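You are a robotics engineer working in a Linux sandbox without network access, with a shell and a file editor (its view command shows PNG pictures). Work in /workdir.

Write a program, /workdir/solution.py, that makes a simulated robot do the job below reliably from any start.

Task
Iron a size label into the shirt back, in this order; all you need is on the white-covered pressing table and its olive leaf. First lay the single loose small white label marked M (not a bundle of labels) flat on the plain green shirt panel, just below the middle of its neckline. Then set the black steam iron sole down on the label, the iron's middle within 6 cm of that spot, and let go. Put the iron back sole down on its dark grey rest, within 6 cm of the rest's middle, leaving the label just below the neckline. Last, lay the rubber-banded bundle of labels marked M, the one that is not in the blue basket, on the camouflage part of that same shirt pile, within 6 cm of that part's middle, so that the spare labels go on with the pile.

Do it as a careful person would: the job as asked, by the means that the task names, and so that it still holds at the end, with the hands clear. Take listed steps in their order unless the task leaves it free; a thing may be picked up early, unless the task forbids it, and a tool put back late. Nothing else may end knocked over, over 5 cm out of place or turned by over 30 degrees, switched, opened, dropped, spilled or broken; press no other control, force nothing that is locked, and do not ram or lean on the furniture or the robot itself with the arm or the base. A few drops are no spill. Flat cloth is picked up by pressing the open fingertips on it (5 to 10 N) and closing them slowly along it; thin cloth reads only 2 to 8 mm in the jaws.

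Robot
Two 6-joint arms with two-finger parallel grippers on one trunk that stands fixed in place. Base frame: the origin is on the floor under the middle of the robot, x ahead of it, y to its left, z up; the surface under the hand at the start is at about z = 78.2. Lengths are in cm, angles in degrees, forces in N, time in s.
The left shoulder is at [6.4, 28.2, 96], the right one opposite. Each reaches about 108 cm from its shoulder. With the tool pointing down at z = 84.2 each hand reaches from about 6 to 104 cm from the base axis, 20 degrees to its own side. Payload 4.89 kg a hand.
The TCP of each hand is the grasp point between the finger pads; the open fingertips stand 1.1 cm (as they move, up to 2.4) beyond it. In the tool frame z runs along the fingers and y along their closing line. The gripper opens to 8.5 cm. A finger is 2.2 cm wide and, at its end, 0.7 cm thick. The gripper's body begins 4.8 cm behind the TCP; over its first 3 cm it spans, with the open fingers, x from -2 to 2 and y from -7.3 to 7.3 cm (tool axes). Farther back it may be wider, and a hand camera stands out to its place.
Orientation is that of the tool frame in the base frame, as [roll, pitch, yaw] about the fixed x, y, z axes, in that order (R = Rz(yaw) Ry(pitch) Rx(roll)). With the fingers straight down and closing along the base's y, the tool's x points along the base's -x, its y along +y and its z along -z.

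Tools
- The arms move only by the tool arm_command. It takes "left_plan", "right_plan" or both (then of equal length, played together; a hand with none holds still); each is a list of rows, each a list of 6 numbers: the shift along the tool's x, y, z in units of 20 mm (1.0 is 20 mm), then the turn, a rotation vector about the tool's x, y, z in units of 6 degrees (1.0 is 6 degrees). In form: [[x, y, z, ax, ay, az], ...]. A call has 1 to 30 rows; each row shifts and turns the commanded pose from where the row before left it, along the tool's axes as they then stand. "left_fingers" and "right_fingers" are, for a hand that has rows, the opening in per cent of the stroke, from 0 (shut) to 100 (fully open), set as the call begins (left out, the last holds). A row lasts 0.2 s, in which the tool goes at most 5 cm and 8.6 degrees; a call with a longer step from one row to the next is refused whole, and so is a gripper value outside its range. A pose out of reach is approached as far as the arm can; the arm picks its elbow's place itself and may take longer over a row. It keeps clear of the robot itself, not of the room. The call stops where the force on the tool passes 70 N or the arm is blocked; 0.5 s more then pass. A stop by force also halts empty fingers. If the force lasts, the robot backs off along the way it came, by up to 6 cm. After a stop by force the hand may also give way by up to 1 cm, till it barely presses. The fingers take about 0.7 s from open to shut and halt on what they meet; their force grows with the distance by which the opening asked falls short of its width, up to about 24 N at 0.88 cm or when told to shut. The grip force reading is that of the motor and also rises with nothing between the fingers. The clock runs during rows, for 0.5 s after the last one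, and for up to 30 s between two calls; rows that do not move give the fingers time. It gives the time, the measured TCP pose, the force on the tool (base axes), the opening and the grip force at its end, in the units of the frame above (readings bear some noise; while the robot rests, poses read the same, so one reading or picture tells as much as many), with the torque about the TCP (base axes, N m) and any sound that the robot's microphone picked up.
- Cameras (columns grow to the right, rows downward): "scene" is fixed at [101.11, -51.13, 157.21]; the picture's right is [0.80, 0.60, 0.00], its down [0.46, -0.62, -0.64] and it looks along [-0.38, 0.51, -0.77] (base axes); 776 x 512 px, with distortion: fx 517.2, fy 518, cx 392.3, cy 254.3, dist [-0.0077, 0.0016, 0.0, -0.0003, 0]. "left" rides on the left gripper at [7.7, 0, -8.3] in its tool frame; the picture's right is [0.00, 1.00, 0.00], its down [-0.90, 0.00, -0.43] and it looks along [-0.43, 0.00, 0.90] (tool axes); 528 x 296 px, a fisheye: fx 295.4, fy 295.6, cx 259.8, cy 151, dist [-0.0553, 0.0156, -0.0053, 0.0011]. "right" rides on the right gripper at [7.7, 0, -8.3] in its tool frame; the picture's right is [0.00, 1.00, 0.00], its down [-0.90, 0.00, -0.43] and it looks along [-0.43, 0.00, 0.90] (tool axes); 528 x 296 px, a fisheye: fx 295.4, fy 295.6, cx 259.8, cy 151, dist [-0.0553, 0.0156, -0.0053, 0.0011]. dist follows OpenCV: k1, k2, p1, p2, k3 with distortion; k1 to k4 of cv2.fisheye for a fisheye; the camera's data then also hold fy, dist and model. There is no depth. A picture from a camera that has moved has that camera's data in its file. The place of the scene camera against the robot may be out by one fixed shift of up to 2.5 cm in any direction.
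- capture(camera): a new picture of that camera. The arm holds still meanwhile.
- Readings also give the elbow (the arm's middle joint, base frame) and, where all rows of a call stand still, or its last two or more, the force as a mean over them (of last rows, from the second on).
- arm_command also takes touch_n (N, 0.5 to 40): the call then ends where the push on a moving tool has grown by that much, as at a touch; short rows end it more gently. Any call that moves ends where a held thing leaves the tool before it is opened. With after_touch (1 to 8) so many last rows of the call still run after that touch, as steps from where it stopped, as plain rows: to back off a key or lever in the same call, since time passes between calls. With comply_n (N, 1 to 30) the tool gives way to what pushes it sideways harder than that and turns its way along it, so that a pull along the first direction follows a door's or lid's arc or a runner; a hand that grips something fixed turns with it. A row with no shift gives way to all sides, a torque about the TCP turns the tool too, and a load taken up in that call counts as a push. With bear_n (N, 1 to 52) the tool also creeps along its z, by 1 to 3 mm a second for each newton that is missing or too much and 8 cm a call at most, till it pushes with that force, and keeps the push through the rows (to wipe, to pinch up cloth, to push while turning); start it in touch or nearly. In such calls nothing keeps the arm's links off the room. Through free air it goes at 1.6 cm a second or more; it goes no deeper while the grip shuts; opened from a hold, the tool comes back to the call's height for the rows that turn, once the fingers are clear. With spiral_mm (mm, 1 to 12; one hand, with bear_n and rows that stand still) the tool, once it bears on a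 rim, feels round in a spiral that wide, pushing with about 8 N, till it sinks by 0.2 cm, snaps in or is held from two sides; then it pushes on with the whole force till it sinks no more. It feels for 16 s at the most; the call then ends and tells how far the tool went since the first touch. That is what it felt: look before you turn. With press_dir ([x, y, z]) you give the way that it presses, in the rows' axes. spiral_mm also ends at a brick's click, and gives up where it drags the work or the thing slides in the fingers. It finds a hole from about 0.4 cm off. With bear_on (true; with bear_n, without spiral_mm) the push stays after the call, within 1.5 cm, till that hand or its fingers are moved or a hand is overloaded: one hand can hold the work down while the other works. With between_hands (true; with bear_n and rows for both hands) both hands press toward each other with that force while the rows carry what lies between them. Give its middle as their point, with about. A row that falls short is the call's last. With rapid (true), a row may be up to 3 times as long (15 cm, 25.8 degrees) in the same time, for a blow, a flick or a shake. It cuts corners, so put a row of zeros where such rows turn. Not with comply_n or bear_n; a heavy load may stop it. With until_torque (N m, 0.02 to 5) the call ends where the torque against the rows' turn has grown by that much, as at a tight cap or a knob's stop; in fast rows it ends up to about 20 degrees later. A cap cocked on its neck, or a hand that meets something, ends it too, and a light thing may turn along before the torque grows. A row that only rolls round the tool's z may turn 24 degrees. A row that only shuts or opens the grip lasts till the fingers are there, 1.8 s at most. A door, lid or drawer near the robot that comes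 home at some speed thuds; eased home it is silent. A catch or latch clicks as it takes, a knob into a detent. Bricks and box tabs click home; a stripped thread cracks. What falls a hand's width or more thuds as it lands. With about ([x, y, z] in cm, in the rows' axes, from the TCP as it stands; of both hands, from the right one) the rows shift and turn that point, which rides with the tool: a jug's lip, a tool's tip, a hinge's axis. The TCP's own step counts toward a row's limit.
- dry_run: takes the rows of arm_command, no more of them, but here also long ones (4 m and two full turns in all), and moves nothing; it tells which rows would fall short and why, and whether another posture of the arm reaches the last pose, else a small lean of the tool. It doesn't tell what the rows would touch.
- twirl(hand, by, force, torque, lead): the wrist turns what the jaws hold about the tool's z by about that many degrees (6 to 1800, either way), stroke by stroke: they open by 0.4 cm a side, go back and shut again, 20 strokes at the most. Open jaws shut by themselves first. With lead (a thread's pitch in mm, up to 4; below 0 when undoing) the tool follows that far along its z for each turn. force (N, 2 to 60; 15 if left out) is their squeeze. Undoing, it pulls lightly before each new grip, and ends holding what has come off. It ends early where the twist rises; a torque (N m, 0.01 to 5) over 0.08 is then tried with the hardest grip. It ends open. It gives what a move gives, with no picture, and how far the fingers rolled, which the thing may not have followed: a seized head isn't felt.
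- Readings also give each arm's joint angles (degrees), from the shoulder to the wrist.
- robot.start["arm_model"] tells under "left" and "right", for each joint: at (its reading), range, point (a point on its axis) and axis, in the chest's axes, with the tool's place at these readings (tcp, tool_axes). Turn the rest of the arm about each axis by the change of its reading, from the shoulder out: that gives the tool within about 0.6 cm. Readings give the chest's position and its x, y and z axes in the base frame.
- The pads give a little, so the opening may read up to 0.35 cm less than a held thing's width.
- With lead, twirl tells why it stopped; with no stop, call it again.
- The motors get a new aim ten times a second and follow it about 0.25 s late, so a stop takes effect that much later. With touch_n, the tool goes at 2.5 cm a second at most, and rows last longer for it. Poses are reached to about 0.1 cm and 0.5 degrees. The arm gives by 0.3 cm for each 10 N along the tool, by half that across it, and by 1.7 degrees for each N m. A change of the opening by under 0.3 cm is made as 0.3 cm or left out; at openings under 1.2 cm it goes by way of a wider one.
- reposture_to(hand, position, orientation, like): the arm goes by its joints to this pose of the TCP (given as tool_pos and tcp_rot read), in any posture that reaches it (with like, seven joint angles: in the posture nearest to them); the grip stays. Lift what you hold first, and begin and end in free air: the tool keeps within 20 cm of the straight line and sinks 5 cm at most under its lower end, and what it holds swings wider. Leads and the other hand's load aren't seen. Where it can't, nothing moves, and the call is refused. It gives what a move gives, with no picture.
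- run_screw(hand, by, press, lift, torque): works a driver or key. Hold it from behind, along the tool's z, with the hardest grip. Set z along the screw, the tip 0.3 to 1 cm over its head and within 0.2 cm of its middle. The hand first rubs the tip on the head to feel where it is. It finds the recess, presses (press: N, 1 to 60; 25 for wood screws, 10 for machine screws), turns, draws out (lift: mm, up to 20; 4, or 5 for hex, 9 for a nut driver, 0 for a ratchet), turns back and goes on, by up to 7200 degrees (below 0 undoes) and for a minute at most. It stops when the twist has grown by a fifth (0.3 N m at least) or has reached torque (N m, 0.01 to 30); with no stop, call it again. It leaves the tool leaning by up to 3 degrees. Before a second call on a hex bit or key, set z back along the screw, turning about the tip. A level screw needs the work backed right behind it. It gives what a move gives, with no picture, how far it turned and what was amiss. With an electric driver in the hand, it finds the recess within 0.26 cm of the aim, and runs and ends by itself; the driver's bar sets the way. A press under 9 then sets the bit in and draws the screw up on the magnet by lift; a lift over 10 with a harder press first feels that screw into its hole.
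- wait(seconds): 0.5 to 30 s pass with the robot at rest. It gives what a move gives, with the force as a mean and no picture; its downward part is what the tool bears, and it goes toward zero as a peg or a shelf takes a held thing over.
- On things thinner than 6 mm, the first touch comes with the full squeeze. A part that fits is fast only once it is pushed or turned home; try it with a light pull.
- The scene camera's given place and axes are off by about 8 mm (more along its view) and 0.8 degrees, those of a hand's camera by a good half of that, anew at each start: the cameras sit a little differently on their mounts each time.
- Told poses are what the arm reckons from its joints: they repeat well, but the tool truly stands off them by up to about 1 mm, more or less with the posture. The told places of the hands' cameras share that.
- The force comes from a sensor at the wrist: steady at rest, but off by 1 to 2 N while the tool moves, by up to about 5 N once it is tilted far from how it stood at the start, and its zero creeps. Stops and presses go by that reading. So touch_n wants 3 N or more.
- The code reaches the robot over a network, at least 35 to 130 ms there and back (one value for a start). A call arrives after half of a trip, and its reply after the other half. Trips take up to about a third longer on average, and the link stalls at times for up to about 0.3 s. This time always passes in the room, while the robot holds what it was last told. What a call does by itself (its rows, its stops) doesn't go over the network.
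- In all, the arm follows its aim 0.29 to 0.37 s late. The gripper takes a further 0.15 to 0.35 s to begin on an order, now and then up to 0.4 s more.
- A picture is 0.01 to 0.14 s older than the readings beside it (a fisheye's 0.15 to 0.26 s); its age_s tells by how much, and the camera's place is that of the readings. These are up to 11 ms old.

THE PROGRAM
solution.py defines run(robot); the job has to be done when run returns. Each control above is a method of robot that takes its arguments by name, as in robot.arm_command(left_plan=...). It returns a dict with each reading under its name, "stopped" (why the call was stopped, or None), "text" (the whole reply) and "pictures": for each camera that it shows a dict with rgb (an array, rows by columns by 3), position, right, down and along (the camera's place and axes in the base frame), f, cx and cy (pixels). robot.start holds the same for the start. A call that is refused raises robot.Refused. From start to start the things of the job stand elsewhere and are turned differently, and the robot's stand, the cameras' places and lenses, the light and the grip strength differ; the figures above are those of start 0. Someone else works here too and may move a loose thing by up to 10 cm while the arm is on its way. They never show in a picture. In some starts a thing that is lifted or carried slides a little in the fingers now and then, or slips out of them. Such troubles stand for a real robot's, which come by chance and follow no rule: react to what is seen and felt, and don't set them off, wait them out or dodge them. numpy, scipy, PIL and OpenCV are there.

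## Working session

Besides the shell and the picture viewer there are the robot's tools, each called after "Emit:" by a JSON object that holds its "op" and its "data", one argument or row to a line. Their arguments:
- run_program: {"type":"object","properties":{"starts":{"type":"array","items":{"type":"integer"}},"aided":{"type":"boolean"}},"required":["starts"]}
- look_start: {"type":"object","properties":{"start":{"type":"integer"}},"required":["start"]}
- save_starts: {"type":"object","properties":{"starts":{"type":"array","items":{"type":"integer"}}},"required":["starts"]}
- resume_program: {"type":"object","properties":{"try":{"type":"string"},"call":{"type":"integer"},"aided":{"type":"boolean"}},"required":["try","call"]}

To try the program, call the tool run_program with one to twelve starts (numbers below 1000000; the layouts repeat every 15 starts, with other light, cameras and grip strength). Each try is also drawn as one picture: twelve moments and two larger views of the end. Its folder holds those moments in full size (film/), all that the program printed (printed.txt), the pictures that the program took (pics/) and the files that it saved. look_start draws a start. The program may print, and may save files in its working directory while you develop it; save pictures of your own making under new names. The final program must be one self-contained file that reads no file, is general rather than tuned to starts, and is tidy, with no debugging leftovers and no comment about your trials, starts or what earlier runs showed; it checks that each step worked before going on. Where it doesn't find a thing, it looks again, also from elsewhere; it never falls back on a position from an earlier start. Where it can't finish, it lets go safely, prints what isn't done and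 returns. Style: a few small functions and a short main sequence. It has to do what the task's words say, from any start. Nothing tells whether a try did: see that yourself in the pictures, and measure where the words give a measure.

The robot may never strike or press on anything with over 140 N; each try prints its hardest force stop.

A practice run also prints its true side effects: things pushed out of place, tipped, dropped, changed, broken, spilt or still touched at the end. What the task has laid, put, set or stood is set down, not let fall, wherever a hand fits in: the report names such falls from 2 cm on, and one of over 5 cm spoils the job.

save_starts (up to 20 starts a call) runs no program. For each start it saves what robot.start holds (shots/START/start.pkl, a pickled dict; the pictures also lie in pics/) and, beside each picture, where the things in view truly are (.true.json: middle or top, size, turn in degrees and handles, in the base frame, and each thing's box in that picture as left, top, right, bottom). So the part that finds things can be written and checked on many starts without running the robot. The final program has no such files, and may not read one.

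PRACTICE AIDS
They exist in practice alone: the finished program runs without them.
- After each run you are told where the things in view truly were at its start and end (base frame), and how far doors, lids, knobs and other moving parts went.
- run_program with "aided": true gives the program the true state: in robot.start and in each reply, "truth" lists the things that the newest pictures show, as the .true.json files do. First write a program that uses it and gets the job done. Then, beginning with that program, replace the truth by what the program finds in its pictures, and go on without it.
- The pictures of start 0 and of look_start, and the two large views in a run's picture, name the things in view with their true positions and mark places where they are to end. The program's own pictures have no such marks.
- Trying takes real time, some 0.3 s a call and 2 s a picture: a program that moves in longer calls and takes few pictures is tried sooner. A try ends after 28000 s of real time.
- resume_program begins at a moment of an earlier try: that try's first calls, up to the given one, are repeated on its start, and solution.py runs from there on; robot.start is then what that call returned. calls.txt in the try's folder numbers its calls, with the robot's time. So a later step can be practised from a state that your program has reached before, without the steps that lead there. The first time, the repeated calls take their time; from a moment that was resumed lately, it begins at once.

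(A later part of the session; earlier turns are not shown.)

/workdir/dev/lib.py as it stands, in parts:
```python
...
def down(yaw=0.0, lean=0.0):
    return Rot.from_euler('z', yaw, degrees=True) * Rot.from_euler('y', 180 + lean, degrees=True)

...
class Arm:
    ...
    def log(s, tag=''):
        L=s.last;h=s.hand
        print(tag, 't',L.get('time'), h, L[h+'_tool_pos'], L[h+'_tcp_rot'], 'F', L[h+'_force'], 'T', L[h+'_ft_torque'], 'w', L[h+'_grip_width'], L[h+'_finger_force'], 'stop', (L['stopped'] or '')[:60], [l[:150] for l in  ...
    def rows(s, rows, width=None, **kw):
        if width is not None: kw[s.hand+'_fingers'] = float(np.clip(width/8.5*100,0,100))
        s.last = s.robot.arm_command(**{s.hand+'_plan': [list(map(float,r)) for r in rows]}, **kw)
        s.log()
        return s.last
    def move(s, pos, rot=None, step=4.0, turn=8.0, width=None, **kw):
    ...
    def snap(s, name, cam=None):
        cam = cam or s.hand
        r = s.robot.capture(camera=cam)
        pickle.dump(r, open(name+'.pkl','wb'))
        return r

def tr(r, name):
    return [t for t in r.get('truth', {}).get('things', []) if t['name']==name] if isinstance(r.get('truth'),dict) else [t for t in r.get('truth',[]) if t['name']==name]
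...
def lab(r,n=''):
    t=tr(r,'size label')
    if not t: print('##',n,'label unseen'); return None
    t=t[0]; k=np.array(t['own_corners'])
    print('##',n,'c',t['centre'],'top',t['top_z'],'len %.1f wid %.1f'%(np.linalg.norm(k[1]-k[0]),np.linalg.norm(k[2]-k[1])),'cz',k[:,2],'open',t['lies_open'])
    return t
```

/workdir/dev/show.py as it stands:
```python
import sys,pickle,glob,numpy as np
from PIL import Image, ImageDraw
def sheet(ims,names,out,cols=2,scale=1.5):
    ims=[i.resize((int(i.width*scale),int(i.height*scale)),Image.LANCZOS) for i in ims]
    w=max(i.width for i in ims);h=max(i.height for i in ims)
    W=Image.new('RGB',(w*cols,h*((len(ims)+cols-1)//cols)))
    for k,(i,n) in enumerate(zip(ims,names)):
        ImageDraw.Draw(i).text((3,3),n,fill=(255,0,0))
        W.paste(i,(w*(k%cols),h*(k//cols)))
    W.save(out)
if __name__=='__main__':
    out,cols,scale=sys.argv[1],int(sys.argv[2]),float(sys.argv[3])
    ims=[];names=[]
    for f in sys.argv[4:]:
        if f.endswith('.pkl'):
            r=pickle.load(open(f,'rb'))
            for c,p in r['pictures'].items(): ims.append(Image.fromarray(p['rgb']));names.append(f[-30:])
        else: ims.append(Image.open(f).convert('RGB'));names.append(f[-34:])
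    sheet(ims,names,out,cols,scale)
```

Emit:
{"op": "run_program", "data": {
  "starts": [0,1,2,3,4],
  "aided": true
}}

```text
start 0: the program ran to its end; ended at 34 s after 23 calls; force stops 0; side effects: none; picture: runs/004_start0/film.png
truly, at the start (base frame, cm): size label middle [38.0, 15.0, 78.0], its own corners [[35.0, 16.2, 78.0], [38.9, 11.9, 78.0], [41.0, 13.8, 78.0], [37.1, 18.1, 78.0]], 100% lying open; panel neck area top [80.0, 26.3, 78.0], turned -90.0 degrees; steam iron middle [81.2, -16.0, 86.3], turned 17.0 degrees; pressing table top [96.0, 40.0, 78.0], turned -90.0 degrees; iron rest middle [81.6, -15.6, 78.6], turned -82.0 degrees; rubber-banded label bundle middle [22.6, -7.7, 78.8], turned -31.0 degrees; shirt back panel middle [67.3, 26.8, 78.2], its own corners [[48.4, 54.3, 78.2], [49.9, -1.2, 78.2], [84.6, 1.2, 78.2], [77.6, 46.3, 78.3]], 100% lying open; shirt back panel middle [67.7, 27.7, 78.0], its own corners [[47.9, 56.2, 78.0], [50.4, -2.3, 78.0], [85.4, 1.4, 78.0], [82.6, 56.3, 78.0]], 100% lying open; shirt back panel middle [67.9, 26.1, 78.1], its own corners [[49.2, 55.6, 78.1], [50.1, -4.2, 78.0], [85.5, -1.1, 78.0], [83.1, 54.2, 78.1]], 100% lying open; shirt back panel middle [59.0, 25.9, 78.3], its own corners [[49.4, 54.8, 78.3], [50.0, -2.5, 78.2], [53.8, -0.6, 78.4], [61.1, 42.0, 78.5]], 57% lying open; iron heat dial middle [78.7, -12.6, 87.1], turned to 180.0 degrees (shut 0.0, open 240.0); steam button middle [83.5, -9.6, 91.8], slid to -0.0 (shut 0.0, open 0.4); eraser middle [97.5, 41.2, 78.6], turned -52.0 degrees; loose paper leaf middle [82.6, -14.8, 78.0], its own corners [[67.4, -5.1, 78.0], [68.6, -26.1, 78.0], [97.8, -24.5, 78.0], [96.6, -3.5, 78.0]], 100% lying open; loose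 paper leaf middle [82.6, -15.3, 78.0], its own corners [[67.3, -6.4, 78.1], [68.8, -26.4, 78.0], [97.9, -24.2, 78.0], [96.4, -4.3, 78.0]], 100% lying open; loose paper leaf middle [82.6, -15.9, 78.1], its own corners [[67.6, -7.2, 78.1], [68.4, -25.9, 78.0], [97.6, -24.7, 78.1], [96.8, -5.9, 78.1]], 100% lying open
truly, at the end (base frame, cm): size label middle [80.0, 26.6, 78.6], its own corners [[78.6, 29.3, 78.9], [78.6, 24.0, 79.0], [81.4, 23.9, 78.9], [81.4, 29.3, 79.0]], 100% lying open; panel neck area top [80.0, 26.3, 78.0], turned -90.0 degrees; steam iron middle [81.2, -16.0, 86.3], turned 17.0 degrees; pressing table top [96.0, 40.0, 78.0], turned -90.0 degrees; iron rest middle [81.6, -15.6, 78.6], turned -82.0 degrees; rubber-banded label bundle middle [22.6, -7.7, 78.8], turned -31.0 degrees; shirt back panel middle [67.9, 26.1, 78.1], its own corners [[49.2, 55.6, 78.1], [50.1, -4.2, 78.0], [85.5, -1.1, 78.0], [83.1, 54.2, 78.1]], 100% lying open; shirt back panel middle [67.7, 27.7, 78.0], its own corners [[47.9, 56.2, 78.0], [50.4, -2.3, 78.0], [85.4, 1.4, 78.0], [82.6, 56.3, 78.0]], 100% lying open; shirt back panel middle [67.3, 26.8, 78.2], its own corners [[48.4, 54.3, 78.2], [49.9, -1.2, 78.2], [84.6, 1.2, 78.2], [77.6, 46.3, 78.3]], 100% lying open; shirt back panel middle [59.0, 25.9, 78.3], its own corners [[49.4, 54.8, 78.3], [50.0, -2.5, 78.2], [53.8, -0.6, 78.4], [61.1, 42.0, 78.5]], 57% lying open; label cup middle [100.5, 20.0, 80.4], turned -90.0 degrees; eraser middle [97.5, 41.2, 78.6], turned -52.0 degrees; binder clip handle middle [109.3, 27.0, 79.7], turned to -0.0 degrees (shut 0.0, open 36.0); binder clip middle [109.3, 26.7, 79.2], turned 6.0 degrees; lighter trigger middle [110.9, 23.3, 79.0], slid to -0.0 (shut 0.0, open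 0.5); thread wax middle [109.3, 15.3, 79.0], turned -82.0 degrees
truly, parts that move: iron heat dial turns from 0 (shut) to 240 (open) degrees: 180 at the start, 180 to 180 on the way, 180 at the end; steam button slides from 0 (shut) to 4 (open) mm: -0 at the start, -0 to -0 on the way, -0 at the end; binder clip handle turns from 0 (shut) to 36 (open) degrees: -0 at the start, -0 to -0 on the way, -0 at the end; lighter trigger slides from 0 (shut) to 5 (open) mm: -0 at the start, -0 to -0 on the way, -0 at the end
, -0.4, -137.7] F [-0.5, 0.0, 0.5] T [0.0, -0.08, 0.02] w 3.61 0.1 stop  []
 t 5.5 left [38.0, 14.98, 80.38] [-180.0, -0.4, -137.7] F [-0.7, -0.3, 1.4] T [0.02, -0.1, 0.02] w 3.61 0.1 stop stopped in row 6 (left hand): the force on the tool changed  []
 t 6.8 left [38.0, 14.95, 80.37] [180.0, 0.1, -137.7] F [-1.6, 0.3, 9.0] T [0.02, 0.03, 0.03] w 3.61 0.7 stop  []
 t 13.3 left [37.94, 14.99, 80.53] [180.0, 0.2, -137.8] F [0.2, 0.2, 1.4] T [-0.08, -0.03, 0.02] w 0.15 7.1 stop  []
## a2 c [38.0, 15.0, 78.3] top 79.5 len 2.8 wid 2.8 cz [78. 78. 78. 78.] open 0.62
 t 15.3 left [38.05, 15.01, 85.74] [-179.9, -0.3, -137.8] F [0.1, 0.2, -0.4] T [-0.04, -0.01, -0.01] w 0.15 7.1 stop  []
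## a3 c [38.1, 15.0, 83.4] top 84.7 len 2.6 wid 2.8 cz [82.7 82.6 82.7 82.6] open 0.53
 t 18.2 left [80.04, 26.13, 86.23] [179.9, 0.0, 179.6] F [-0.6, 0.2, 0.4] T [-0.06, -0.1, 0.02] w 0.15 7.1 stop  []
## a4 c [80.1, 26.2, 83.8] top 85.2 len 2.6 wid 2.8 cz [83.1 83.1 83.1 83.1] open 0.53
 t 19.4 left [80.02, 26.37, 81.76] [179.9, 0.2, -179.8] F [-0.6, -0.2, 0.5] T [0.01, -0.08, 0.03] w 0.15 6.7 stop  []
 t 21.3 left [80.05, 26.33, 80.68] [179.9, 0.2, -179.8] F [-0.8, -0.2, 1.9] T [0.01, -0.07, 0.03] w 0.15 6.9 stop stopped in row 7 (left hand): the force on the tool changed  []
 t 22.6 left [80.05, 26.33, 80.67] [179.9, 0.2, -179.8] F [-1.3, 0.3, 4.3] T [-0.05, -0.04, 0.03] w 0.15 7.0 stop  []
 t 24.9 left [80.06, 26.32, 80.52] [-179.8, -0.2, -179.8] F [-0.7, -0.5, 5.2] T [0.05, -0.03, 0.02] w 3.96 0.1 stop  []
## a6 c [80.1, 26.5, 78.3] top 78.7 len 5.6 wid 2.8 cz [78.2 78.3 78.2 78.2] open 1.0
 t 26.7 left [79.93, 26.27, 85.04] [179.9, 0.2, 179.7] F [-0.5, -0.4, -0.3] T [0.04, -0.08, -0.01] w 3.96 0.1 stop  []
## a7 c [80.1, 26.6, 78.5] top 79.0 len 5.3 wid 2.8 cz [78.6 78.6 78.6 78.6] open 1.0
 t 28.3 left [80.11, 26.56, 82.74] [179.9, 0.0, -179.8] F [0.2, 0.0, 0.5] T [-0.02, 0.01, 0.0] w 0.0 19.9 stop  []
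 t 30.9 left [80.16, 26.57, 80.66] [179.9, 0.0, -179.8] F [-0.7, 0.1, 2.5] T [-0.02, -0.02, 0.02] w 0.0 19.4 stop stopped in row 10 (left hand): the force on the tool changed []
 t 32.6 left [80.16, 26.57, 80.65] [179.9, 0.1, -179.8] F [-3.9, 0.6, 14.9] T [0.01, 0.1, 0.02] w 0.0 19.3 stop  []
## a8 c [80.1, 26.6, 78.6] top 79.3 len 4.9 wid 2.8 cz [79.3 79.3 79.3 79.3] open 1.0
 t 34.3 left [80.02, 26.35, 84.47] [-179.8, -0.3, 179.7] F [-0.1, -0.4, 0.3] T [0.03, 0.0, 0.0] w 0.0 19.3 stop  []
## a9 c [80.0, 26.6, 78.6] top 79.0 len 5.3 wid 2.8 cz [78.9 79.  78.9 79. ] open 1.0

start 1: the program ran to its end; ended at 32 s after 23 calls; force stops 0; side effects: none; picture: runs/004_start1/film.png
truly, at the start (base frame, cm): size label middle [38.0, 15.0, 78.0], its own corners [[35.0, 16.2, 78.0], [38.9, 11.9, 78.0], [41.0, 13.8, 78.0], [37.1, 18.1, 78.0]], 100% lying open; panel neck area top [80.0, 26.3, 78.0], turned -90.0 degrees; steam iron middle [81.2, -16.0, 86.3], turned 17.0 degrees; pressing table top [96.0, 40.0, 78.0], turned -90.0 degrees; iron rest middle [81.6, -15.6, 78.6], turned -82.0 degrees; rubber-banded label bundle middle [33.2, -0.5, 78.8], turned -158.0 degrees; iron heat dial middle [78.7, -12.6, 87.1], turned to 180.0 degrees (shut 0.0, open 240.0); shirt back panel middle [67.7, 27.7, 78.0], its own corners [[47.9, 56.2, 78.0], [50.4, -2.3, 78.0], [85.4, 1.4, 78.0], [82.6, 56.3, 78.0]], 100% lying open; shirt back panel middle [67.3, 26.8, 78.2], its own corners [[48.4, 54.3, 78.2], [49.9, -1.2, 78.2], [84.6, 1.2, 78.2], [77.6, 46.3, 78.3]], 100% lying open; shirt back panel middle [59.0, 25.9, 78.3], its own corners [[49.4, 54.8, 78.3], [50.0, -2.5, 78.2], [53.8, -0.6, 78.4], [61.1, 42.0, 78.5]], 57% lying open; shirt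 back panel middle [67.9, 26.1, 78.1], its own corners [[49.2, 55.6, 78.1], [50.1, -4.2, 78.0], [85.5, -1.1, 78.0], [83.1, 54.2, 78.1]], 100% lying open; steam button middle [83.5, -9.6, 91.8], slid to -0.0 (shut 0.0, open 0.4); looped cloth scrap middle [61.0, 68.7, 78.5]; uncut label strip middle [56.6, -35.8, 75.0], its own corners [[26.5, -28.5, 75.0], [25.7, -34.3, 75.0], [86.7, -43.1, 75.0], [87.5, -37.3, 75.0]], 100% lying open; bundle ticket middle [61.6, 71.9, 78.0], its own corners [[58.1, 73.5, 78.0], [59.1, 69.0, 78.0], [65.1, 70.4, 78.0], [64.1, 74.9, 78.0]], 100% lying open; loose paper leaf middle [82.6, -15.9, 78.1], its own corners [[67.6, -7.2, 78.1], [68.4, -25.9, 78.0], [97.6, -24.7, 78.1], [96.8, -5.9, 78.1]], 100% lying open
truly, at the end (base frame, cm): size label middle [79.9, 26.1, 78.6], its own corners [[78.6, 28.8, 79.0], [78.5, 23.5, 79.0], [81.3, 23.4, 79.0], [81.4, 28.8, 79.0]], 99% lying open; panel neck area top [80.0, 26.3, 78.0], turned -90.0 degrees; steam iron middle [81.2, -16.0, 86.3], turned 17.0 degrees; pressing table top [96.0, 40.0, 78.0], turned -90.0 degrees; iron rest middle [81.6, -15.6, 78.6], turned -82.0 degrees; rubber-banded label bundle middle [33.2, -0.5, 78.8], turned -158.0 degrees; shirt back panel middle [67.9, 26.1, 78.1], its own corners [[49.2, 55.6, 78.1], [50.1, -4.2, 78.0], [85.5, -1.1, 78.0], [83.1, 54.2, 78.1]], 100% lying open; shirt back panel middle [67.7, 27.7, 78.0], its own corners [[47.9, 56.2, 78.0], [50.4, -2.3, 78.0], [85.4, 1.4, 78.0], [82.6, 56.3, 78.0]], 100% lying open; shirt back panel middle [67.3, 26.8, 78.2], its own corners [[48.4, 54.3, 78.2], [49.9, -1.2, 78.2], [84.6, 1.2, 78.2], [77.6, 46.3, 78.3]], 100% lying open; shirt back panel middle [59.0, 25.9, 78.3], its own corners [[49.4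, 54.8, 78.3], [50.0, -2.5, 78.2], [53.8, -0.6, 78.4], [61.1, 42.0, 78.5]], 57% lying open; label cup middle [100.5, 20.0, 80.4], turned -90.0 degrees; eraser middle [97.5, 41.2, 78.6], turned -52.0 degrees; iron heat dial middle [78.7, -12.6, 87.1], turned to 180.0 degrees (shut 0.0, open 240.0); binder clip handle middle [109.3, 27.0, 79.7], turned to -0.0 degrees (shut 0.0, open 36.0); binder clip middle [109.3, 26.7, 79.2], turned 6.0 degrees; lighter trigger middle [110.9, 23.3, 79.0], slid to -0.0 (shut 0.0, open 0.5)
truly, parts that move: iron heat dial turns from 0 (shut) to 240 (open) degrees: 180 at the start, 180 to 180 on the way, 180 at the end; steam button slides from 0 (shut) to 4 (open) mm: -0 at the start, -0 to -0 on the way, -0 at the end; binder clip handle turns from 0 (shut) to 36 (open) degrees: -0 at the start, -0 to -0 on the way, -0 at the end; lighter trigger slides from 0 (shut) to 5 (open) mm: -0 at the start, -0 to -0 on the way, -0 at the end
.0, -137.7] F [-0.1, 0.5, 0.7] T [-0.08, -0.01, 0.02] w 3.59 0.0 stop  []
 t 5.9 left [38.04, 14.99, 80.37] [-180.0, 0.0, -137.7] F [0.1, 0.5, -0.3] T [-0.07, -0.02, 0.0] w 3.59 0.0 stop stopped in row 5 (left hand): the force on the tool changed  []
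 t 7.3 left [38.05, 14.97, 80.36] [-180.0, 0.0, -137.7] F [-1.5, 1.4, 7.9] T [-0.04, 0.11, 0.0] w 3.59 0.3 stop  []
 t 10.0 left [38.03, 14.97, 80.47] [-180.0, 0.1, -137.7] F [-1.0, 0.7, 7.7] T [-0.07, 0.02, 0.0] w 0.44 0.9 stop  []
## a2 c [38.0, 15.0, 78.3] top 79.5 len 3.2 wid 2.7 cz [78. 78. 78. 78.] open 0.64
 t 12.0 left [38.02, 15.08, 85.77] [179.7, -0.3, -138.1] F [0.3, 0.5, -0.7] T [-0.06, 0.04, -0.01] w 0.44 0.0 stop  []
## a3 c [38.0, 15.1, 83.4] top 84.7 len 2.9 wid 2.8 cz [82.8 82.6 82.6 82.8] open 0.6
 t 15.1 left [79.97, 26.33, 86.43] [180.0, 0.4, -179.9] F [-0.9, 0.2, -0.5] T [-0.06, -0.14, 0.0] w 0.44 0.1 stop  []
## a4 c [80.0, 26.3, 84.1] top 85.4 len 2.9 wid 2.8 cz [83.4 83.3 83.3 83.4] open 0.61
 t 16.3 left [79.99, 26.26, 81.65] [-180.0, -0.1, -179.8] F [-0.7, 0.8, -0.4] T [-0.11, -0.08, 0.01] w 0.44 0.1 stop  []
 t 18.1 left [79.98, 26.27, 80.65] [-180.0, -0.1, -179.8] F [-0.9, 1.2, 1.3] T [-0.14, -0.1, 0.01] w 0.44 0.1 stop stopped in row 6 (left hand): the force on the tool changed  []
 t 19.5 left [79.98, 26.27, 80.64] [179.9, -0.1, -179.8] F [-2.6, 1.4, 6.0] T [-0.14, -0.1, 0.02] w 0.4 0.1 stop  []
 t 21.8 left [80.0, 26.26, 80.48] [179.9, 0.0, 179.7] F [-0.9, 0.8, 3.9] T [-0.07, 0.01, 0.01] w 3.99 0.1 stop  []
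## a6 c [80.0, 26.3, 78.3] top 78.7 len 5.6 wid 2.7 cz [78.2 78.2 78.2 78.2] open 1.0
 t 23.6 left [79.99, 26.34, 84.9] [180.0, 0.0, -179.8] F [-0.1, 0.1, -0.9] T [0.0, -0.03, -0.02] w 4.03 0.2 stop  []
## a7 c [80.0, 26.1, 78.5] top 79.0 len 5.3 wid 2.8 cz [78.6 78.6 78.6 78.6] open 1.0
 t 25.3 left [80.02, 26.12, 82.73] [180.0, 0.0, -179.8] F [-0.1, 0.2, -0.2] T [-0.04, -0.01, 0.0] w 0.0 31.5 stop  []
 t 28.0 left [80.04, 26.06, 80.62] [179.9, -0.1, 179.6] F [-0.6, 0.9, 1.5] T [-0.1, -0.03, -0.01] w 0.0 31.7 stop stopped in row 10 (left hand): the force on the tool changed []
 t 29.7 left [80.03, 26.06, 80.61] [179.9, 0.0, 179.7] F [-4.7, 1.4, 15.6] T [-0.06, 0.08, 0.0] w 0.0 31.2 stop  []
## a8 c [80.0, 26.1, 78.6] top 79.3 len 4.8 wid 2.8 cz [79.3 79.3 79.3 79.3] open 0.98
 t 31.6 left [79.98, 26.36, 84.45] [180.0, 0.0, -179.8] F [-0.6, 0.2, -1.3] T [-0.03, -0.09, -0.01] w 0.0 31.6 stop  []
## a9 c [79.9, 26.1, 78.6] top 79.0 len 5.3 wid 2.8 cz [79. 79. 79. 79.] open 0.99

start 2: the program ran to its end; ended at 34 s after 23 calls; force stops 0; side effects: none; picture: runs/004_start2/film.png
truly, at the start (base frame, cm): size label middle [38.0, 5.0, 78.0], its own corners [[35.0, 6.2, 78.0], [38.9, 1.9, 78.0], [41.0, 3.8, 78.0], [37.1, 8.1, 78.0]], 100% lying open; panel neck area top [80.0, 16.3, 78.0], turned -90.0 degrees; steam iron middle [81.2, -26.0, 86.3], turned 17.0 degrees; pressing table top [96.0, 30.0, 78.0], turned -90.0 degrees; iron rest middle [81.6, -25.6, 78.6], turned -82.0 degrees; rubber-banded label bundle middle [40.3, -20.2, 78.8], turned 48.0 degrees; shirt back panel middle [67.3, 16.8, 78.2], its own corners [[48.4, 44.3, 78.2], [49.9, -11.2, 78.2], [84.6, -8.8, 78.2], [77.6, 36.3, 78.3]], 100% lying open; shirt back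 panel middle [67.7, 17.7, 78.0], its own corners [[47.9, 46.2, 78.0], [50.4, -12.3, 78.0], [85.4, -8.6, 78.0], [82.6, 46.3, 78.0]], 100% lying open; shirt back panel middle [59.0, 15.9, 78.3], its own corners [[49.4, 44.8, 78.3], [50.0, -12.5, 78.2], [53.8, -10.6, 78.4], [61.1, 32.0, 78.5]], 57% lying open; shirt back panel middle [67.9, 16.1, 78.1], its own corners [[49.2, 45.6, 78.1], [50.1, -14.2, 78.0], [85.5, -11.1, 78.0], [83.1, 44.2, 78.1]], 100% lying open; iron heat dial middle [78.7, -22.6, 87.1], turned to 180.0 degrees (shut 0.0, open 240.0); steam button middle [83.5, -19.6, 91.8], slid to -0.0 (shut 0.0, open 0.4); uncut label strip middle [56.6, -45.8, 75.0], its own corners [[26.5, -38.5, 75.0], [25.7, -44.3, 75.0], [86.7, -53.1, 75.0], [87.5, -47.3, 75.0]], 100% lying open; loose paper leaf middle [82.6, -24.8, 78.0], its own corners [[67.4, -15.1, 78.0], [68.6, -36.1, 78.0], [97.8, -34.5, 78.0], [96.6, -13.5, 78.0]], 100% lying open; loose paper leaf middle [82.6, -25.3, 78.0], its own corners [[67.3, -16.4, 78.1], [68.8, -36.4, 78.0], [97.9, -34.2, 78.0], [96.4, -14.3, 78.0]], 100% lying open; loose paper leaf middle [82.6, -25.9, 78.1], its own corners [[67.6, -17.2, 78.1], [68.4, -35.9, 78.0], [97.6, -34.7, 78.1], [96.8, -15.9, 78.1]], 100% lying open
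truly, at the end (base frame, cm): size label middle [80.0, 16.5, 78.8], its own corners [[78.6, 19.0, 79.5], [78.6, 14.0, 79.4], [81.4, 14.0, 79.5], [81.4, 18.9, 79.6]], 98% lying open; panel neck area top [80.0, 16.3, 78.0], turned -90.0 degrees; steam iron middle [81.2, -26.0, 86.3], turned 17.0 degrees; pressing table top [96.0, 30.0, 78.0], turned -90.0 degrees; iron rest middle [81.6, -25.6, 78.6], turned -82.0 degrees; rubber-banded label bundle middle [40.3, -20.2, 78.8], turned 48.0 degrees; shirt back panel middle [67.9, 16.1, 78.1], its own corners [[49.2, 45.6, 78.1], [50.1, -14.2, 78.0], [85.5, -11.1, 78.0], [83.1, 44.2, 78.1]], 100% lying open; shirt back panel middle [67.7, 17.7, 78.0], its own corners [[47.9, 46.2, 78.0], [50.4, -12.3, 78.0], [85.4, -8.6, 78.0], [82.6, 46.3, 78.0]], 100% lying open; shirt back panel middle [67.3, 16.8, 78.2], its own corners [[48.4, 44.3, 78.2], [49.9, -11.2, 78.2], [84.6, -8.8, 78.2], [77.6, 36.3, 78.3]], 100% lying open; shirt back panel middle [59.0, 15.9, 78.3], its own corners [[49.4, 44.8, 78.3], [50.0, -12.5, 78.2], [53.8, -10.6, 78.4], [61.1, 32.0, 78.5]], 57% lying open; label cup middle [100.5, 10.0, 80.4], turned -90.0 degrees; eraser middle [97.5, 31.2, 78.6], turned -52.0 degrees; binder clip handle middle [109.3, 17.0, 79.7], turned to -0.0 degrees (shut 0.0, open 36.0); binder clip middle [109.3, 16.7, 79.2], turned 6.0 degrees; thread wax middle [109.3, 5.3, 79.0], turned -82.0 degrees; iron heat dial middle [78.7, -22.6, 87.1], turned to 180.0 degrees (shut 0.0, open 240.0)
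truly, parts that move: iron heat dial turns from 0 (shut) to 240 (open) degrees: 180 at the start, 180 to 180 on the way, 180 at the end; steam button slides from 0 (shut) to 4 (open) mm: -0 at the start, -0 to -0 on the way, -0 at the end; binder clip handle turns from 0 (shut) to 36 (open) degrees: -0 at the start, -0 to -0 on the way, -0 at the end
] [179.9, -0.1, -137.5] F [0.0, -0.3, 0.4] T [0.02, 0.0, -0.03] w 2.01 0.0 stop  []
 t 5.3 left [38.03, 4.94, 80.49] [180.0, -0.1, -137.5] F [0.2, 0.1, 0.6] T [-0.05, 0.01, -0.01] w 2.01 0.0 stop stopped in row 5 (left hand): the force on the tool changed  []
 t 6.5 left [38.03, 4.94, 80.48] [-179.9, -0.1, -137.5] F [0.7, -0.8, 7.7] T [-0.01, 0.02, 0.0] w 2.01 0.2 stop  []
 t 13.0 left [37.97, 4.96, 80.49] [-180.0, 0.0, -137.5] F [-0.1, -0.3, 0.7] T [0.02, -0.03, -0.02] w 0.15 6.8 stop  []
## a2 c [38.0, 4.9, 78.1] top 78.7 len 4.3 wid 2.8 cz [78. 78. 78. 78.] open 0.87
 t 15.0 left [38.01, 4.99, 85.87] [-179.8, 0.0, -138.1] F [0.4, -0.2, -0.3] T [0.02, 0.05, -0.02] w 0.15 6.7 stop  []
## a3 c [38.0, 5.0, 83.0] top 84.1 len 4.0 wid 2.8 cz [82.4 82.5 82.4 82.4] open 0.78
 t 17.9 left [80.02, 16.36, 86.22] [179.9, -0.4, -179.8] F [0.0, -0.2, 0.0] T [0.0, 0.0, -0.01] w 0.15 6.9 stop  []
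## a4 c [80.0, 16.4, 83.4] top 84.4 len 4.0 wid 2.8 cz [82.8 82.8 82.8 82.7] open 0.83
 t 19.1 left [79.96, 16.33, 81.71] [-179.8, 0.2, 179.8] F [0.2, -0.3, 0.4] T [0.04, 0.03, -0.02] w 0.15 6.8 stop  []
 t 20.9 left [80.0, 16.31, 80.68] [-179.8, 0.2, 179.8] F [-0.1, 0.0, 1.4] T [-0.01, 0.01, -0.02] w 0.15 6.0 stop stopped in row 6 (left hand): the force on the tool changed  []
 t 22.1 left [80.0, 16.31, 80.67] [-179.8, 0.2, 179.8] F [-1.1, 0.1, 6.1] T [0.05, 0.08, -0.02] w 0.15 6.5 stop  []
 t 24.2 left [80.02, 16.29, 80.64] [-179.8, 0.3, 179.8] F [-0.1, -0.4, 4.2] T [0.05, 0.1, -0.03] w 2.33 0.2 stop  []
## a6 c [80.0, 16.4, 78.2] top 78.6 len 5.7 wid 2.8 cz [78.3 78.3 78.2 78.3] open 1.0
 t 25.9 left [79.99, 16.31, 84.91] [179.9, -0.1, -179.7] F [0.1, -0.2, 0.0] T [0.02, 0.02, -0.03] w 2.36 0.1 stop  []
## a7 c [80.0, 16.5, 78.5] top 78.8 len 5.4 wid 2.8 cz [78.8 78.7 78.7 78.8] open 1.0
 t 27.5 left [80.06, 16.54, 82.76] [179.9, -0.1, 179.8] F [0.4, -0.3, 0.2] T [0.04, 0.04, -0.01] w 0.0 33.2 stop  []
 t 30.1 left [80.05, 16.5, 80.64] [179.9, -0.1, 179.8] F [0.0, -0.1, 2.1] T [0.02, 0.08, -0.02] w 0.0 32.7 stop stopped in row 10 (left hand): the force on the tool changed []
 t 31.7 left [80.05, 16.5, 80.6] [179.9, 0.0, 179.8] F [-4.4, 1.0, 16.6] T [0.05, 0.14, -0.03] w 0.0 33.1 stop  []
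## a8 c [80.0, 16.5, 78.9] top 79.9 len 4.7 wid 2.8 cz [79.6 79.6 79.9 79.9] open 0.9
 t 33.5 left [79.96, 16.33, 84.44] [-179.8, 0.2, -179.7] F [0.1, 0.0, -0.4] T [-0.01, 0.0, -0.03] w 0.0 33.5 stop  []
## a9 c [80.0, 16.5, 78.8] top 79.6 len 5.0 wid 2.8 cz [79.5 79.4 79.5 79.6] open 0.98

start 3: the program ran to its end; ended at 35 s after 23 calls; force stops 0; side effects: none; picture: runs/004_start3/film.png
truly, at the start (base frame, cm): size label middle [38.0, 5.0, 78.0], its own corners [[35.0, 6.2, 78.0], [38.9, 1.9, 78.0], [41.0, 3.8, 78.0], [37.1, 8.1, 78.0]], 100% lying open; panel neck area top [80.0, 16.3, 78.0], turned -90.0 degrees; steam iron middle [81.2, -26.0, 86.3], turned 17.0 degrees; pressing table top [96.0, 30.0, 78.0], turned -90.0 degrees; iron rest middle [81.6, -25.6, 78.6], turned -82.0 degrees; rubber-banded label bundle middle [42.1, -7.9, 78.8], turned -13.0 degrees; shirt back panel middle [59.0, 15.9, 78.3], its own corners [[49.4, 44.8, 78.3], [50.0, -12.5, 78.2], [53.8, -10.6, 78.4], [61.1, 32.0, 78.5]], 57% lying open; iron heat dial middle [78.7, -22.6, 87.1], turned to 180.0 degrees (shut 0.0, open 240.0); shirt back panel middle [67.3, 16.8, 78.2], its own corners [[48.4, 44.3, 78.2], [49.9, -11.2, 78.2], [84.6, -8.8, 78.2], [77.6, 36.3, 78.3]], 100% lying open; shirt back panel middle [67.7, 17.7, 78.0], its own corners [[47.9, 46.2, 78.0], [50.4, -12.3, 78.0], [85.4, -8.6, 78.0], [82.6, 46.3, 78.0]], 100% lying open; steam button middle [83.5, -19.6, 91.8], slid to -0.0 (shut 0.0, open 0.4); shirt back panel middle [67.9, 16.1, 78.1], its own corners [[49.2, 45.6, 78.1], [50.1, -14.2, 78.0], [85.5, -11.1, 78.0], [83.1, 44.2, 78.1]], 100% lying open; uncut label strip middle [56.6, -45.8, 75.0], its own corners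 [[26.5, -38.5, 75.0], [25.7, -44.3, 75.0], [86.7, -53.1, 75.0], [87.5, -47.3, 75.0]], 100% lying open; loose paper leaf middle [82.6, -24.8, 78.0], its own corners [[67.4, -15.1, 78.0], [68.6, -36.1, 78.0], [97.8, -34.5, 78.0], [96.6, -13.5, 78.0]], 100% lying open; loose paper leaf middle [82.6, -25.3, 78.0], its own corners [[67.3, -16.4, 78.1], [68.8, -36.4, 78.0], [97.9, -34.2, 78.0], [96.4, -14.3, 78.0]], 100% lying open; loose paper leaf middle [82.6, -25.9, 78.1], its own corners [[67.6, -17.2, 78.1], [68.4, -35.9, 78.0], [97.6, -34.7, 78.1], [96.8, -15.9, 78.1]], 100% lying open
truly, at the end (base frame, cm): size label middle [80.0, 16.4, 78.5], its own corners [[77.1, 15.2, 78.5], [82.9, 15.3, 78.6], [82.9, 17.6, 78.7], [77.1, 17.5, 78.8]], 96% lying open; panel neck area top [80.0, 16.3, 78.0], turned -90.0 degrees; steam iron middle [81.2, -26.0, 86.3], turned 17.0 degrees; pressing table top [96.0, 30.0, 78.0], turned -90.0 degrees; iron rest middle [81.6, -25.6, 78.6], turned -82.0 degrees; rubber-banded label bundle middle [42.1, -7.9, 78.8], turned -13.0 degrees; shirt back panel middle [67.9, 16.1, 78.1], its own corners [[49.2, 45.6, 78.1], [50.1, -14.2, 78.0], [85.5, -11.1, 78.0], [83.1, 44.2, 78.1]], 100% lying open; shirt back panel middle [67.7, 17.7, 78.0], its own corners [[47.9, 46.2, 78.0], [50.4, -12.3, 78.0], [85.4, -8.6, 78.0], [82.6, 46.3, 78.0]], 100% lying open; shirt back panel middle [67.3, 16.8, 78.2], its own corners [[48.4, 44.3, 78.2], [49.9, -11.2, 78.2], [84.6, -8.8, 78.2], [77.6, 36.3, 78.3]], 100% lying open; shirt back panel middle [59.0, 15.9, 78.3], its own corners [[49.4, 44.8, 78.3], [50.0, -12.5, 78.2], [53.8, -10.6, 78.4], [61.1, 32.0, 78.5]], 57% lying open; label cup middle [100.5, 10.0, 80.4], turned -90.0 degrees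; eraser middle [97.5, 31.2, 78.6], turned -52.0 degrees; iron heat dial middle [78.7, -22.6, 87.1], turned to 180.0 degrees (shut 0.0, open 240.0); thread wax middle [109.3, 5.3, 79.0], turned -82.0 degrees; label bundle middle [112.7, 22.1, 79.6], turned -143.0 degrees; steam button middle [83.5, -19.6, 91.8], slid to -0.0 (shut 0.0, open 0.4)
truly, parts that move: iron heat dial turns from 0 (shut) to 240 (open) degrees: 180 at the start, 180 to 180 on the way, 180 at the end; steam button slides from 0 (shut) to 4 (open) mm: -0 at the start, -0 to -0 on the way, -0 at the end; binder clip handle turns from 0 (shut) to 36 (open) degrees: -0 at the start, -0 to -0 on the way, -0 at the end; lighter trigger slides from 0 (shut) to 5 (open) mm: -0 at the start, -0 to -0 on the way, -0 at the end
, -0.1, 132.3] F [0.1, -0.3, 0.3] T [0.05, 0.01, 0.0] w 1.51 0.0 stop  []
 t 5.1 left [38.05, 4.96, 80.49] [-179.9, -0.1, 132.3] F [-0.6, 0.1, 1.2] T [0.02, -0.06, -0.01] w 1.51 0.1 stop stopped in row 5 (left hand): the force on the tool changed  []
 t 6.5 left [38.03, 4.99, 80.48] [-179.9, -0.1, 132.3] F [-2.0, 1.2, 12.3] T [0.02, -0.05, -0.01] w 1.57 0.1 stop  []
 t 13.0 left [37.99, 5.02, 80.47] [180.0, 0.0, 132.3] F [-3.6, 2.3, 9.5] T [-0.01, 0.0, 0.01] w 0.16 7.2 stop  []
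## a2 c [38.0, 5.0, 78.2] top 78.8 len 5.8 wid 1.5 cz [78. 78. 78. 78.] open 0.63
 t 15.1 left [38.02, 5.03, 85.87] [180.0, 0.0, 132.3] F [-0.4, -0.3, -1.1] T [0.06, -0.06, -0.02] w 0.16 7.8 stop  []
## a3 c [38.0, 5.0, 83.4] top 84.1 len 5.7 wid 1.3 cz [83.1 83.1 83.1 83.1] open 0.58
 t 18.2 left [80.04, 16.16, 86.2] [179.9, -0.1, 179.8] F [-0.3, -0.1, -0.4] T [0.01, -0.06, -0.02] w 0.16 7.7 stop  []
## a4 c [80.0, 16.2, 83.8] top 84.5 len 5.8 wid 1.3 cz [83.5 83.5 83.5 83.5] open 0.57
 t 19.5 left [80.05, 16.24, 81.76] [179.9, 0.1, 179.7] F [-0.3, -0.4, 0.8] T [0.06, -0.04, 0.0] w 0.16 7.3 stop  []
 t 21.4 left [79.97, 16.31, 80.7] [-179.7, 0.2, -179.9] F [0.0, -0.5, 1.2] T [0.05, 0.01, -0.01] w 0.16 7.1 stop stopped in row 6 (left hand): the force on the tool changed  []
 t 22.7 left [79.98, 16.3, 80.65] [-179.7, 0.2, -179.9] F [-0.9, 0.4, 4.9] T [-0.01, 0.0, 0.0] w 0.16 7.0 stop  []
 t 25.1 left [80.01, 16.28, 80.65] [-179.7, 0.3, -179.9] F [-1.3, 0.3, 5.6] T [-0.03, 0.0, -0.01] w 1.84 0.0 stop  []
## a6 c [80.0, 16.3, 78.3] top 78.9 len 5.7 wid 2.3 cz [78.5 78.5 78.4 78.5] open 0.99
 t 26.9 left [79.99, 16.28, 84.96] [179.8, -0.2, -179.9] F [-0.5, -0.1, -0.9] T [0.03, -0.08, -0.01] w 1.89 0.0 stop  []
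## a7 c [80.0, 16.4, 78.4] top 79.0 len 5.7 wid 2.1 cz [78.5 78.5 78.5 78.5] open 1.0
 t 28.6 left [79.99, 16.44, 82.73] [-179.9, 0.1, -179.9] F [0.0, -0.3, 0.1] T [0.03, 0.0, -0.02] w 0.0 17.4 stop  []
 t 31.3 left [79.99, 16.44, 80.68] [-179.9, 0.0, -179.9] F [-0.6, -0.4, 1.4] T [0.08, -0.02, 0.01] w 0.0 16.7 stop stopped in row 10 (left hand): the force on the tool changed []
 t 33.1 left [80.0, 16.44, 80.67] [-179.9, 0.1, -179.9] F [-4.5, 0.6, 15.8] T [0.11, 0.08, 0.0] w 0.0 17.3 stop  []
## a8 c [80.0, 16.4, 78.5] top 79.0 len 5.6 wid 2.3 cz [78.7 78.8 78.7 79. ] open 0.94
 t 34.9 left [79.97, 16.24, 84.44] [-179.9, 0.1, -179.9] F [0.0, 0.6, -0.7] T [-0.09, 0.01, -0.01] w 0.0 16.7 stop  []
## a9 c [80.0, 16.4, 78.5] top 78.9 len 5.8 wid 2.3 cz [78.5 78.6 78.7 78.8] open 0.96

start 4: the program ran to its end; ended at 31 s after 23 calls; force stops 0; side effects: none; picture: runs/004_start4/film.png
truly, at the start (base frame, cm): size label middle [43.0, 15.0, 78.0], its own corners [[40.0, 16.2, 78.0], [43.9, 11.9, 78.0], [46.0, 13.8, 78.0], [42.1, 18.1, 78.0]], 100% lying open; panel neck area top [85.0, 26.3, 78.0], turned -90.0 degrees; steam iron middle [86.2, -16.0, 86.3], turned 17.0 degrees; pressing table top [101.0, 40.0, 78.0], turned -90.0 degrees; iron rest middle [86.6, -15.6, 78.6], turned -82.0 degrees; rubber-banded label bundle middle [26.7, -2.8, 78.8], turned 111.0 degrees; shirt back panel middle [64.0, 25.9, 78.3], its own corners [[54.4, 54.8, 78.3], [55.0, -2.5, 78.2], [58.8, -0.6, 78.4], [66.1, 42.0, 78.5]], 57% lying open; iron heat dial middle [83.7, -12.6, 87.1], turned to 180.0 degrees (shut 0.0, open 240.0); shirt back panel middle [72.3, 26.8, 78.2], its own corners [[53.4, 54.3, 78.2], [54.9, -1.2, 78.2], [89.6, 1.2,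 78.2], [82.6, 46.3, 78.3]], 100% lying open; shirt back panel middle [72.7, 27.7, 78.0], its own corners [[52.9, 56.2, 78.0], [55.4, -2.3, 78.0], [90.4, 1.4, 78.0], [87.6, 56.3, 78.0]], 100% lying open; uncut label strip middle [61.6, -35.8, 75.0], its own corners [[31.5, -28.5, 75.0], [30.7, -34.3, 75.0], [91.7, -43.1, 75.0], [92.5, -37.3, 75.0]], 100% lying open; shirt back panel middle [72.9, 26.1, 78.1], its own corners [[54.2, 55.6, 78.1], [55.1, -4.2, 78.0], [90.5, -1.1, 78.0], [88.1, 54.2, 78.1]], 100% lying open; steam button middle [88.5, -9.6, 91.8], slid to -0.0 (shut 0.0, open 0.4); loose paper leaf middle [87.6, -16.5, 78.1], its own corners [[72.4, -8.7, 78.1], [73.6, -26.3, 78.1], [102.7, -24.3, 78.1], [101.6, -6.8, 78.2]], 100% lying open; loose paper leaf middle [87.6, -15.9, 78.1], its own corners [[72.6, -7.2, 78.1], [73.4, -25.9, 78.0], [102.6, -24.7, 78.1], [101.8, -5.9, 78.1]], 100% lying open; loose paper leaf middle [87.6, -15.3, 78.0], its own corners [[72.3, -6.4, 78.1], [73.8, -26.4, 78.0], [102.9, -24.2, 78.0], [101.4, -4.3, 78.0]], 100% lying open
truly, at the end (base frame, cm): size label middle [85.0, 25.7, 78.5], its own corners [[83.6, 28.4, 78.7], [83.6, 23.0, 78.7], [86.4, 23.0, 78.7], [86.4, 28.4, 78.7]], 100% lying open; panel neck area top [85.0, 26.3, 78.0], turned -90.0 degrees; steam iron middle [86.2, -16.0, 86.3], turned 17.0 degrees; pressing table top [101.0, 40.0, 78.0], turned -90.0 degrees; iron rest middle [86.6, -15.6, 78.6], turned -82.0 degrees; rubber-banded label bundle middle [26.7, -2.8, 78.8], turned 111.0 degrees; shirt back panel middle [72.9, 26.1, 78.1], its own corners [[54.2, 55.6, 78.1], [55.1, -4.2, 78.0], [90.5, -1.1, 78.0], [88.1, 54.2, 78.1]], 100% lying open; shirt back panel middle [72.7, 27.7, 78.0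], its own corners [[52.9, 56.2, 78.0], [55.4, -2.3, 78.0], [90.4, 1.4, 78.0], [87.6, 56.3, 78.0]], 100% lying open; shirt back panel middle [72.3, 26.8, 78.2], its own corners [[53.4, 54.3, 78.2], [54.9, -1.2, 78.2], [89.6, 1.2, 78.2], [82.6, 46.3, 78.3]], 100% lying open; shirt back panel middle [64.0, 25.9, 78.3], its own corners [[54.4, 54.8, 78.3], [55.0, -2.5, 78.2], [58.8, -0.6, 78.4], [66.1, 42.0, 78.5]], 57% lying open; label cup middle [105.5, 20.0, 80.4], turned -90.0 degrees; eraser middle [102.5, 41.2, 78.6], turned -52.0 degrees; binder clip handle middle [114.3, 27.0, 79.7], turned to -0.0 degrees (shut 0.0, open 36.0); binder clip middle [114.3, 26.7, 79.2], turned 6.0 degrees; lighter trigger middle [115.9, 23.3, 79.0], slid to -0.0 (shut 0.0, open 0.5); thread wax middle [114.3, 15.3, 79.0], turned -82.0 degrees
truly, parts that move: iron heat dial turns from 0 (shut) to 240 (open) degrees: 180 at the start, 180 to 180 on the way, 180 at the end; steam button slides from 0 (shut) to 4 (open) mm: -0 at the start, -0 to -0 on the way, -0 at the end; binder clip handle turns from 0 (shut) to 36 (open) degrees: -0 at the start, -0 to -0 on the way, -0 at the end; lighter trigger slides from 0 (shut) to 5 (open) mm: -0 at the start, -0 to -0 on the way, -0 at the end
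180.0, -0.2, -137.7] F [-0.2, -0.4, 0.6] T [0.09, -0.04, 0.01] w 4.42 0.1 stop  []
 t 5.4 left [43.02, 15.01, 80.24] [179.9, 0.3, -138.2] F [0.1, 0.0, 1.4] T [0.04, -0.05, 0.01] w 4.42 0.6 stop stopped in row 6 (left hand): the force on the tool changed  []
 t 6.7 left [43.04, 15.01, 80.23] [179.9, 0.3, -138.2] F [-1.0, 0.1, 6.1] T [0.1, 0.02, 0.0] w 4.45 1.0 stop  []
 t 9.7 left [43.01, 15.02, 80.47] [180.0, 0.4, -138.3] F [-0.5, 0.6, 3.4] T [0.02, 0.15, 0.0] w 0.99 0.1 stop  []
## a2 c [43.0, 15.0, 78.7] top 80.1 len 2.5 wid 2.8 cz [78. 78. 78. 78.] open 0.52
 t 11.7 left [43.01, 15.03, 85.86] [-179.9, -0.1, -137.7] F [0.3, 0.4, -0.1] T [-0.03, 0.03, -0.02] w 0.99 0.1 stop  []
## a3 c [43.0, 15.0, 84.0] top 85.5 len 1.9 wid 2.8 cz [82.9 82.9 83.  82.9] open 0.43
 t 14.7 left [84.93, 26.47, 86.09] [180.0, -0.1, -179.7] F [-0.6, -0.5, 0.6] T [0.07, -0.08, -0.01] w 0.99 0.1 stop  []
## a4 c [84.9, 26.4, 84.2] top 85.7 len 2.0 wid 2.8 cz [83.1 83.2 83.1 83.1] open 0.41
 t 15.9 left [85.06, 26.21, 81.68] [-180.0, 0.0, 179.8] F [0.0, -0.6, 0.4] T [0.1, -0.02, 0.01] w 0.99 0.0 stop  []
 t 17.8 left [84.99, 26.29, 80.66] [-180.0, 0.0, 179.8] F [-0.3, -0.6, 1.2] T [0.09, -0.05, 0.03] w 0.99 0.0 stop stopped in row 6 (left hand): the force on the tool changed  []
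 t 19.1 left [84.99, 26.28, 80.64] [-180.0, 0.1, 179.8] F [-1.1, -0.1, 5.8] T [0.06, 0.03, 0.02] w 0.99 0.0 stop  []
 t 21.4 left [85.02, 26.29, 80.32] [-180.0, 0.1, 179.8] F [-1.1, 0.3, 5.9] T [-0.02, 0.06, -0.01] w 4.83 0.7 stop  []
## a6 c [85.0, 25.5, 79.0] top 80.2 len 3.7 wid 2.8 cz [78.3 78.2 78.2 78.3] open 0.76
 t 23.2 left [84.98, 26.27, 85.0] [-180.0, 0.1, 179.8] F [0.3, -0.4, -0.2] T [0.06, 0.01, -0.02] w 4.8 0.0 stop  []
## a7 c [85.0, 25.5, 79.0] top 80.3 len 3.7 wid 2.8 cz [78.3 78.3 78.3 78.3] open 0.76
 t 24.9 left [85.01, 25.49, 82.67] [-180.0, 0.0, -179.6] F [0.2, -0.2, 0.7] T [0.05, -0.01, -0.01] w 0.0 19.7 stop  []
 t 27.5 left [85.04, 25.48, 80.62] [180.0, 0.0, 179.9] F [-0.3, -0.1, 2.2] T [0.07, -0.02, 0.01] w 0.0 34.7 stop stopped in row 10 (left hand): the force on the tool changed []
 t 29.3 left [85.04, 25.48, 80.6] [180.0, 0.0, 179.9] F [-3.9, 0.4, 14.2] T [0.09, 0.05, 0.03] w 0.0 34.2 stop  []
## a8 c [85.0, 25.4, 78.4] top 78.9 len 5.3 wid 2.8 cz [78.8 78.9 78.8 78.9] open 1.0
 t 31.1 left [84.98, 26.29, 84.47] [180.0, 0.0, 179.9] F [0.2, 0.4, -0.2] T [-0.04, -0.01, 0.0] w 0.0 34.4 stop  []
## a9 c [85.0, 25.7, 78.5] top 78.8 len 5.4 wid 2.8 cz [78.7 78.7 78.7 78.7] open 1.0
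```

```bash
cd /workdir; python3 - <<'E'
import pickle,sys
sys.path.insert(0,'dev')
from show import *
ims=[];n=[]
for k in ('a4','a7','a9'):
  for s in range(5):
    r=pickle.load(open(f'runs/004_start{s}/{k}.pkl','rb'))
    ims.append(Image.fromarray(r['pictures']['left']['rgb'][110:230,185:335]));n.append(f'{s} {k}')
sheet(ims,n,'pics/v.png',5,2)
E
sed -i "s/^        print(tag, 't'/        LOG(tag, 't'/" dev/lib.py
cat >> dev/lib.py <<'E'
def LOG(*a):
    with open('log.txt','a') as f: print(*a,file=f)
print=LOG
E
cat > dev/e4.py <<'E'
def run(robot):
    L, R = Arm(robot,'left'), Arm(robot,'right')
    t=tr(robot.start,'size label')[0]
    c=np.array(t['centre']); k=np.array(t['own_corners']); e=k[1]-k[0]
    a=np.degrees(np.arctan2(e[1],e[0]))
    yaw=(a-90+90)%180-90
    g=np.array(tr(robot.start,'panel neck area')[0]['top'])+[0,0,.2]
    def see(n): return lab(L.snap(n),n)
    w0=3.6
    L.move(c+[0,0,8], down(yaw), width=w0)
    L.move(c+[0,0,3.2], down(yaw))
    L.move(c+[0,0,0.5], down(yaw), step=0.3, touch_n=4)
    L.rows([Z]*3, bear_n=7)
    L.rows([Z]*5, width=0, bear_n=7)
    L.move(c+[0,0,8], down(yaw), step=1)
    L.move(g+[0,0,8], down(0))
    L.move(g+[0,0,3.5], down(0))
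    L.move(g+[0,0,1], down(0), step=0.3, touch_n=3)
    L.rows([Z]*3, bear_n=5)
    L.rows([Z]*5, width=w0+.8, bear_n=5); see('a6')
    L.move(g+[0,0,7], down(0), step=1); t=see('a7')
    L.move([50,55,105],down(0),width=8.5)
    it=tr(robot.start,'steam iron')[0]
    h=np.array(it['handles'][0]); u=np.array([np.cos(np.radians(17)),np.sin(np.radians(17)),0])
    def iron(n):
        r=R.snap(n,'scene'); lab(r,n); print('##',n,[{k:v for k,v in t.items() if k in('centre','yaw','tilt','foot_top_z')} for t in tr(r,'steam iron')]); R.snap(n+'h')
    R.move(h+[0,0,12],down(17),width=6.5)
    R.move(h+[0,0,-0.5],down(17),step=1.5,touch_n=10)
    R.rows([Z]*5,width=0); iron('b0')
    p=R.pos
    R.move(p+[0,0,1],step=.3); R.rows([Z]*3)
    R.move(p+[0,0,6],step=.7); R.rows([Z]*3); iron('b1')
    q=np.array([g[0],g[1],p[2]])-u*1.0
    R.move(q+[0,0,6],down(17),step=2); R.rows([Z]*3); iron('b2')
    R.move(q+[0,0,-3],down(17),step=.4,touch_n=10); R.rows([Z]*3); iron('b3')
    R.rows([Z]*5,width=6.5); iron('b4')
    R.move(R.pos+[0,0,8]); iron('b5')
E
cat dev/lib.py dev/e4.py > solution.py
```

```text
(no output)
```

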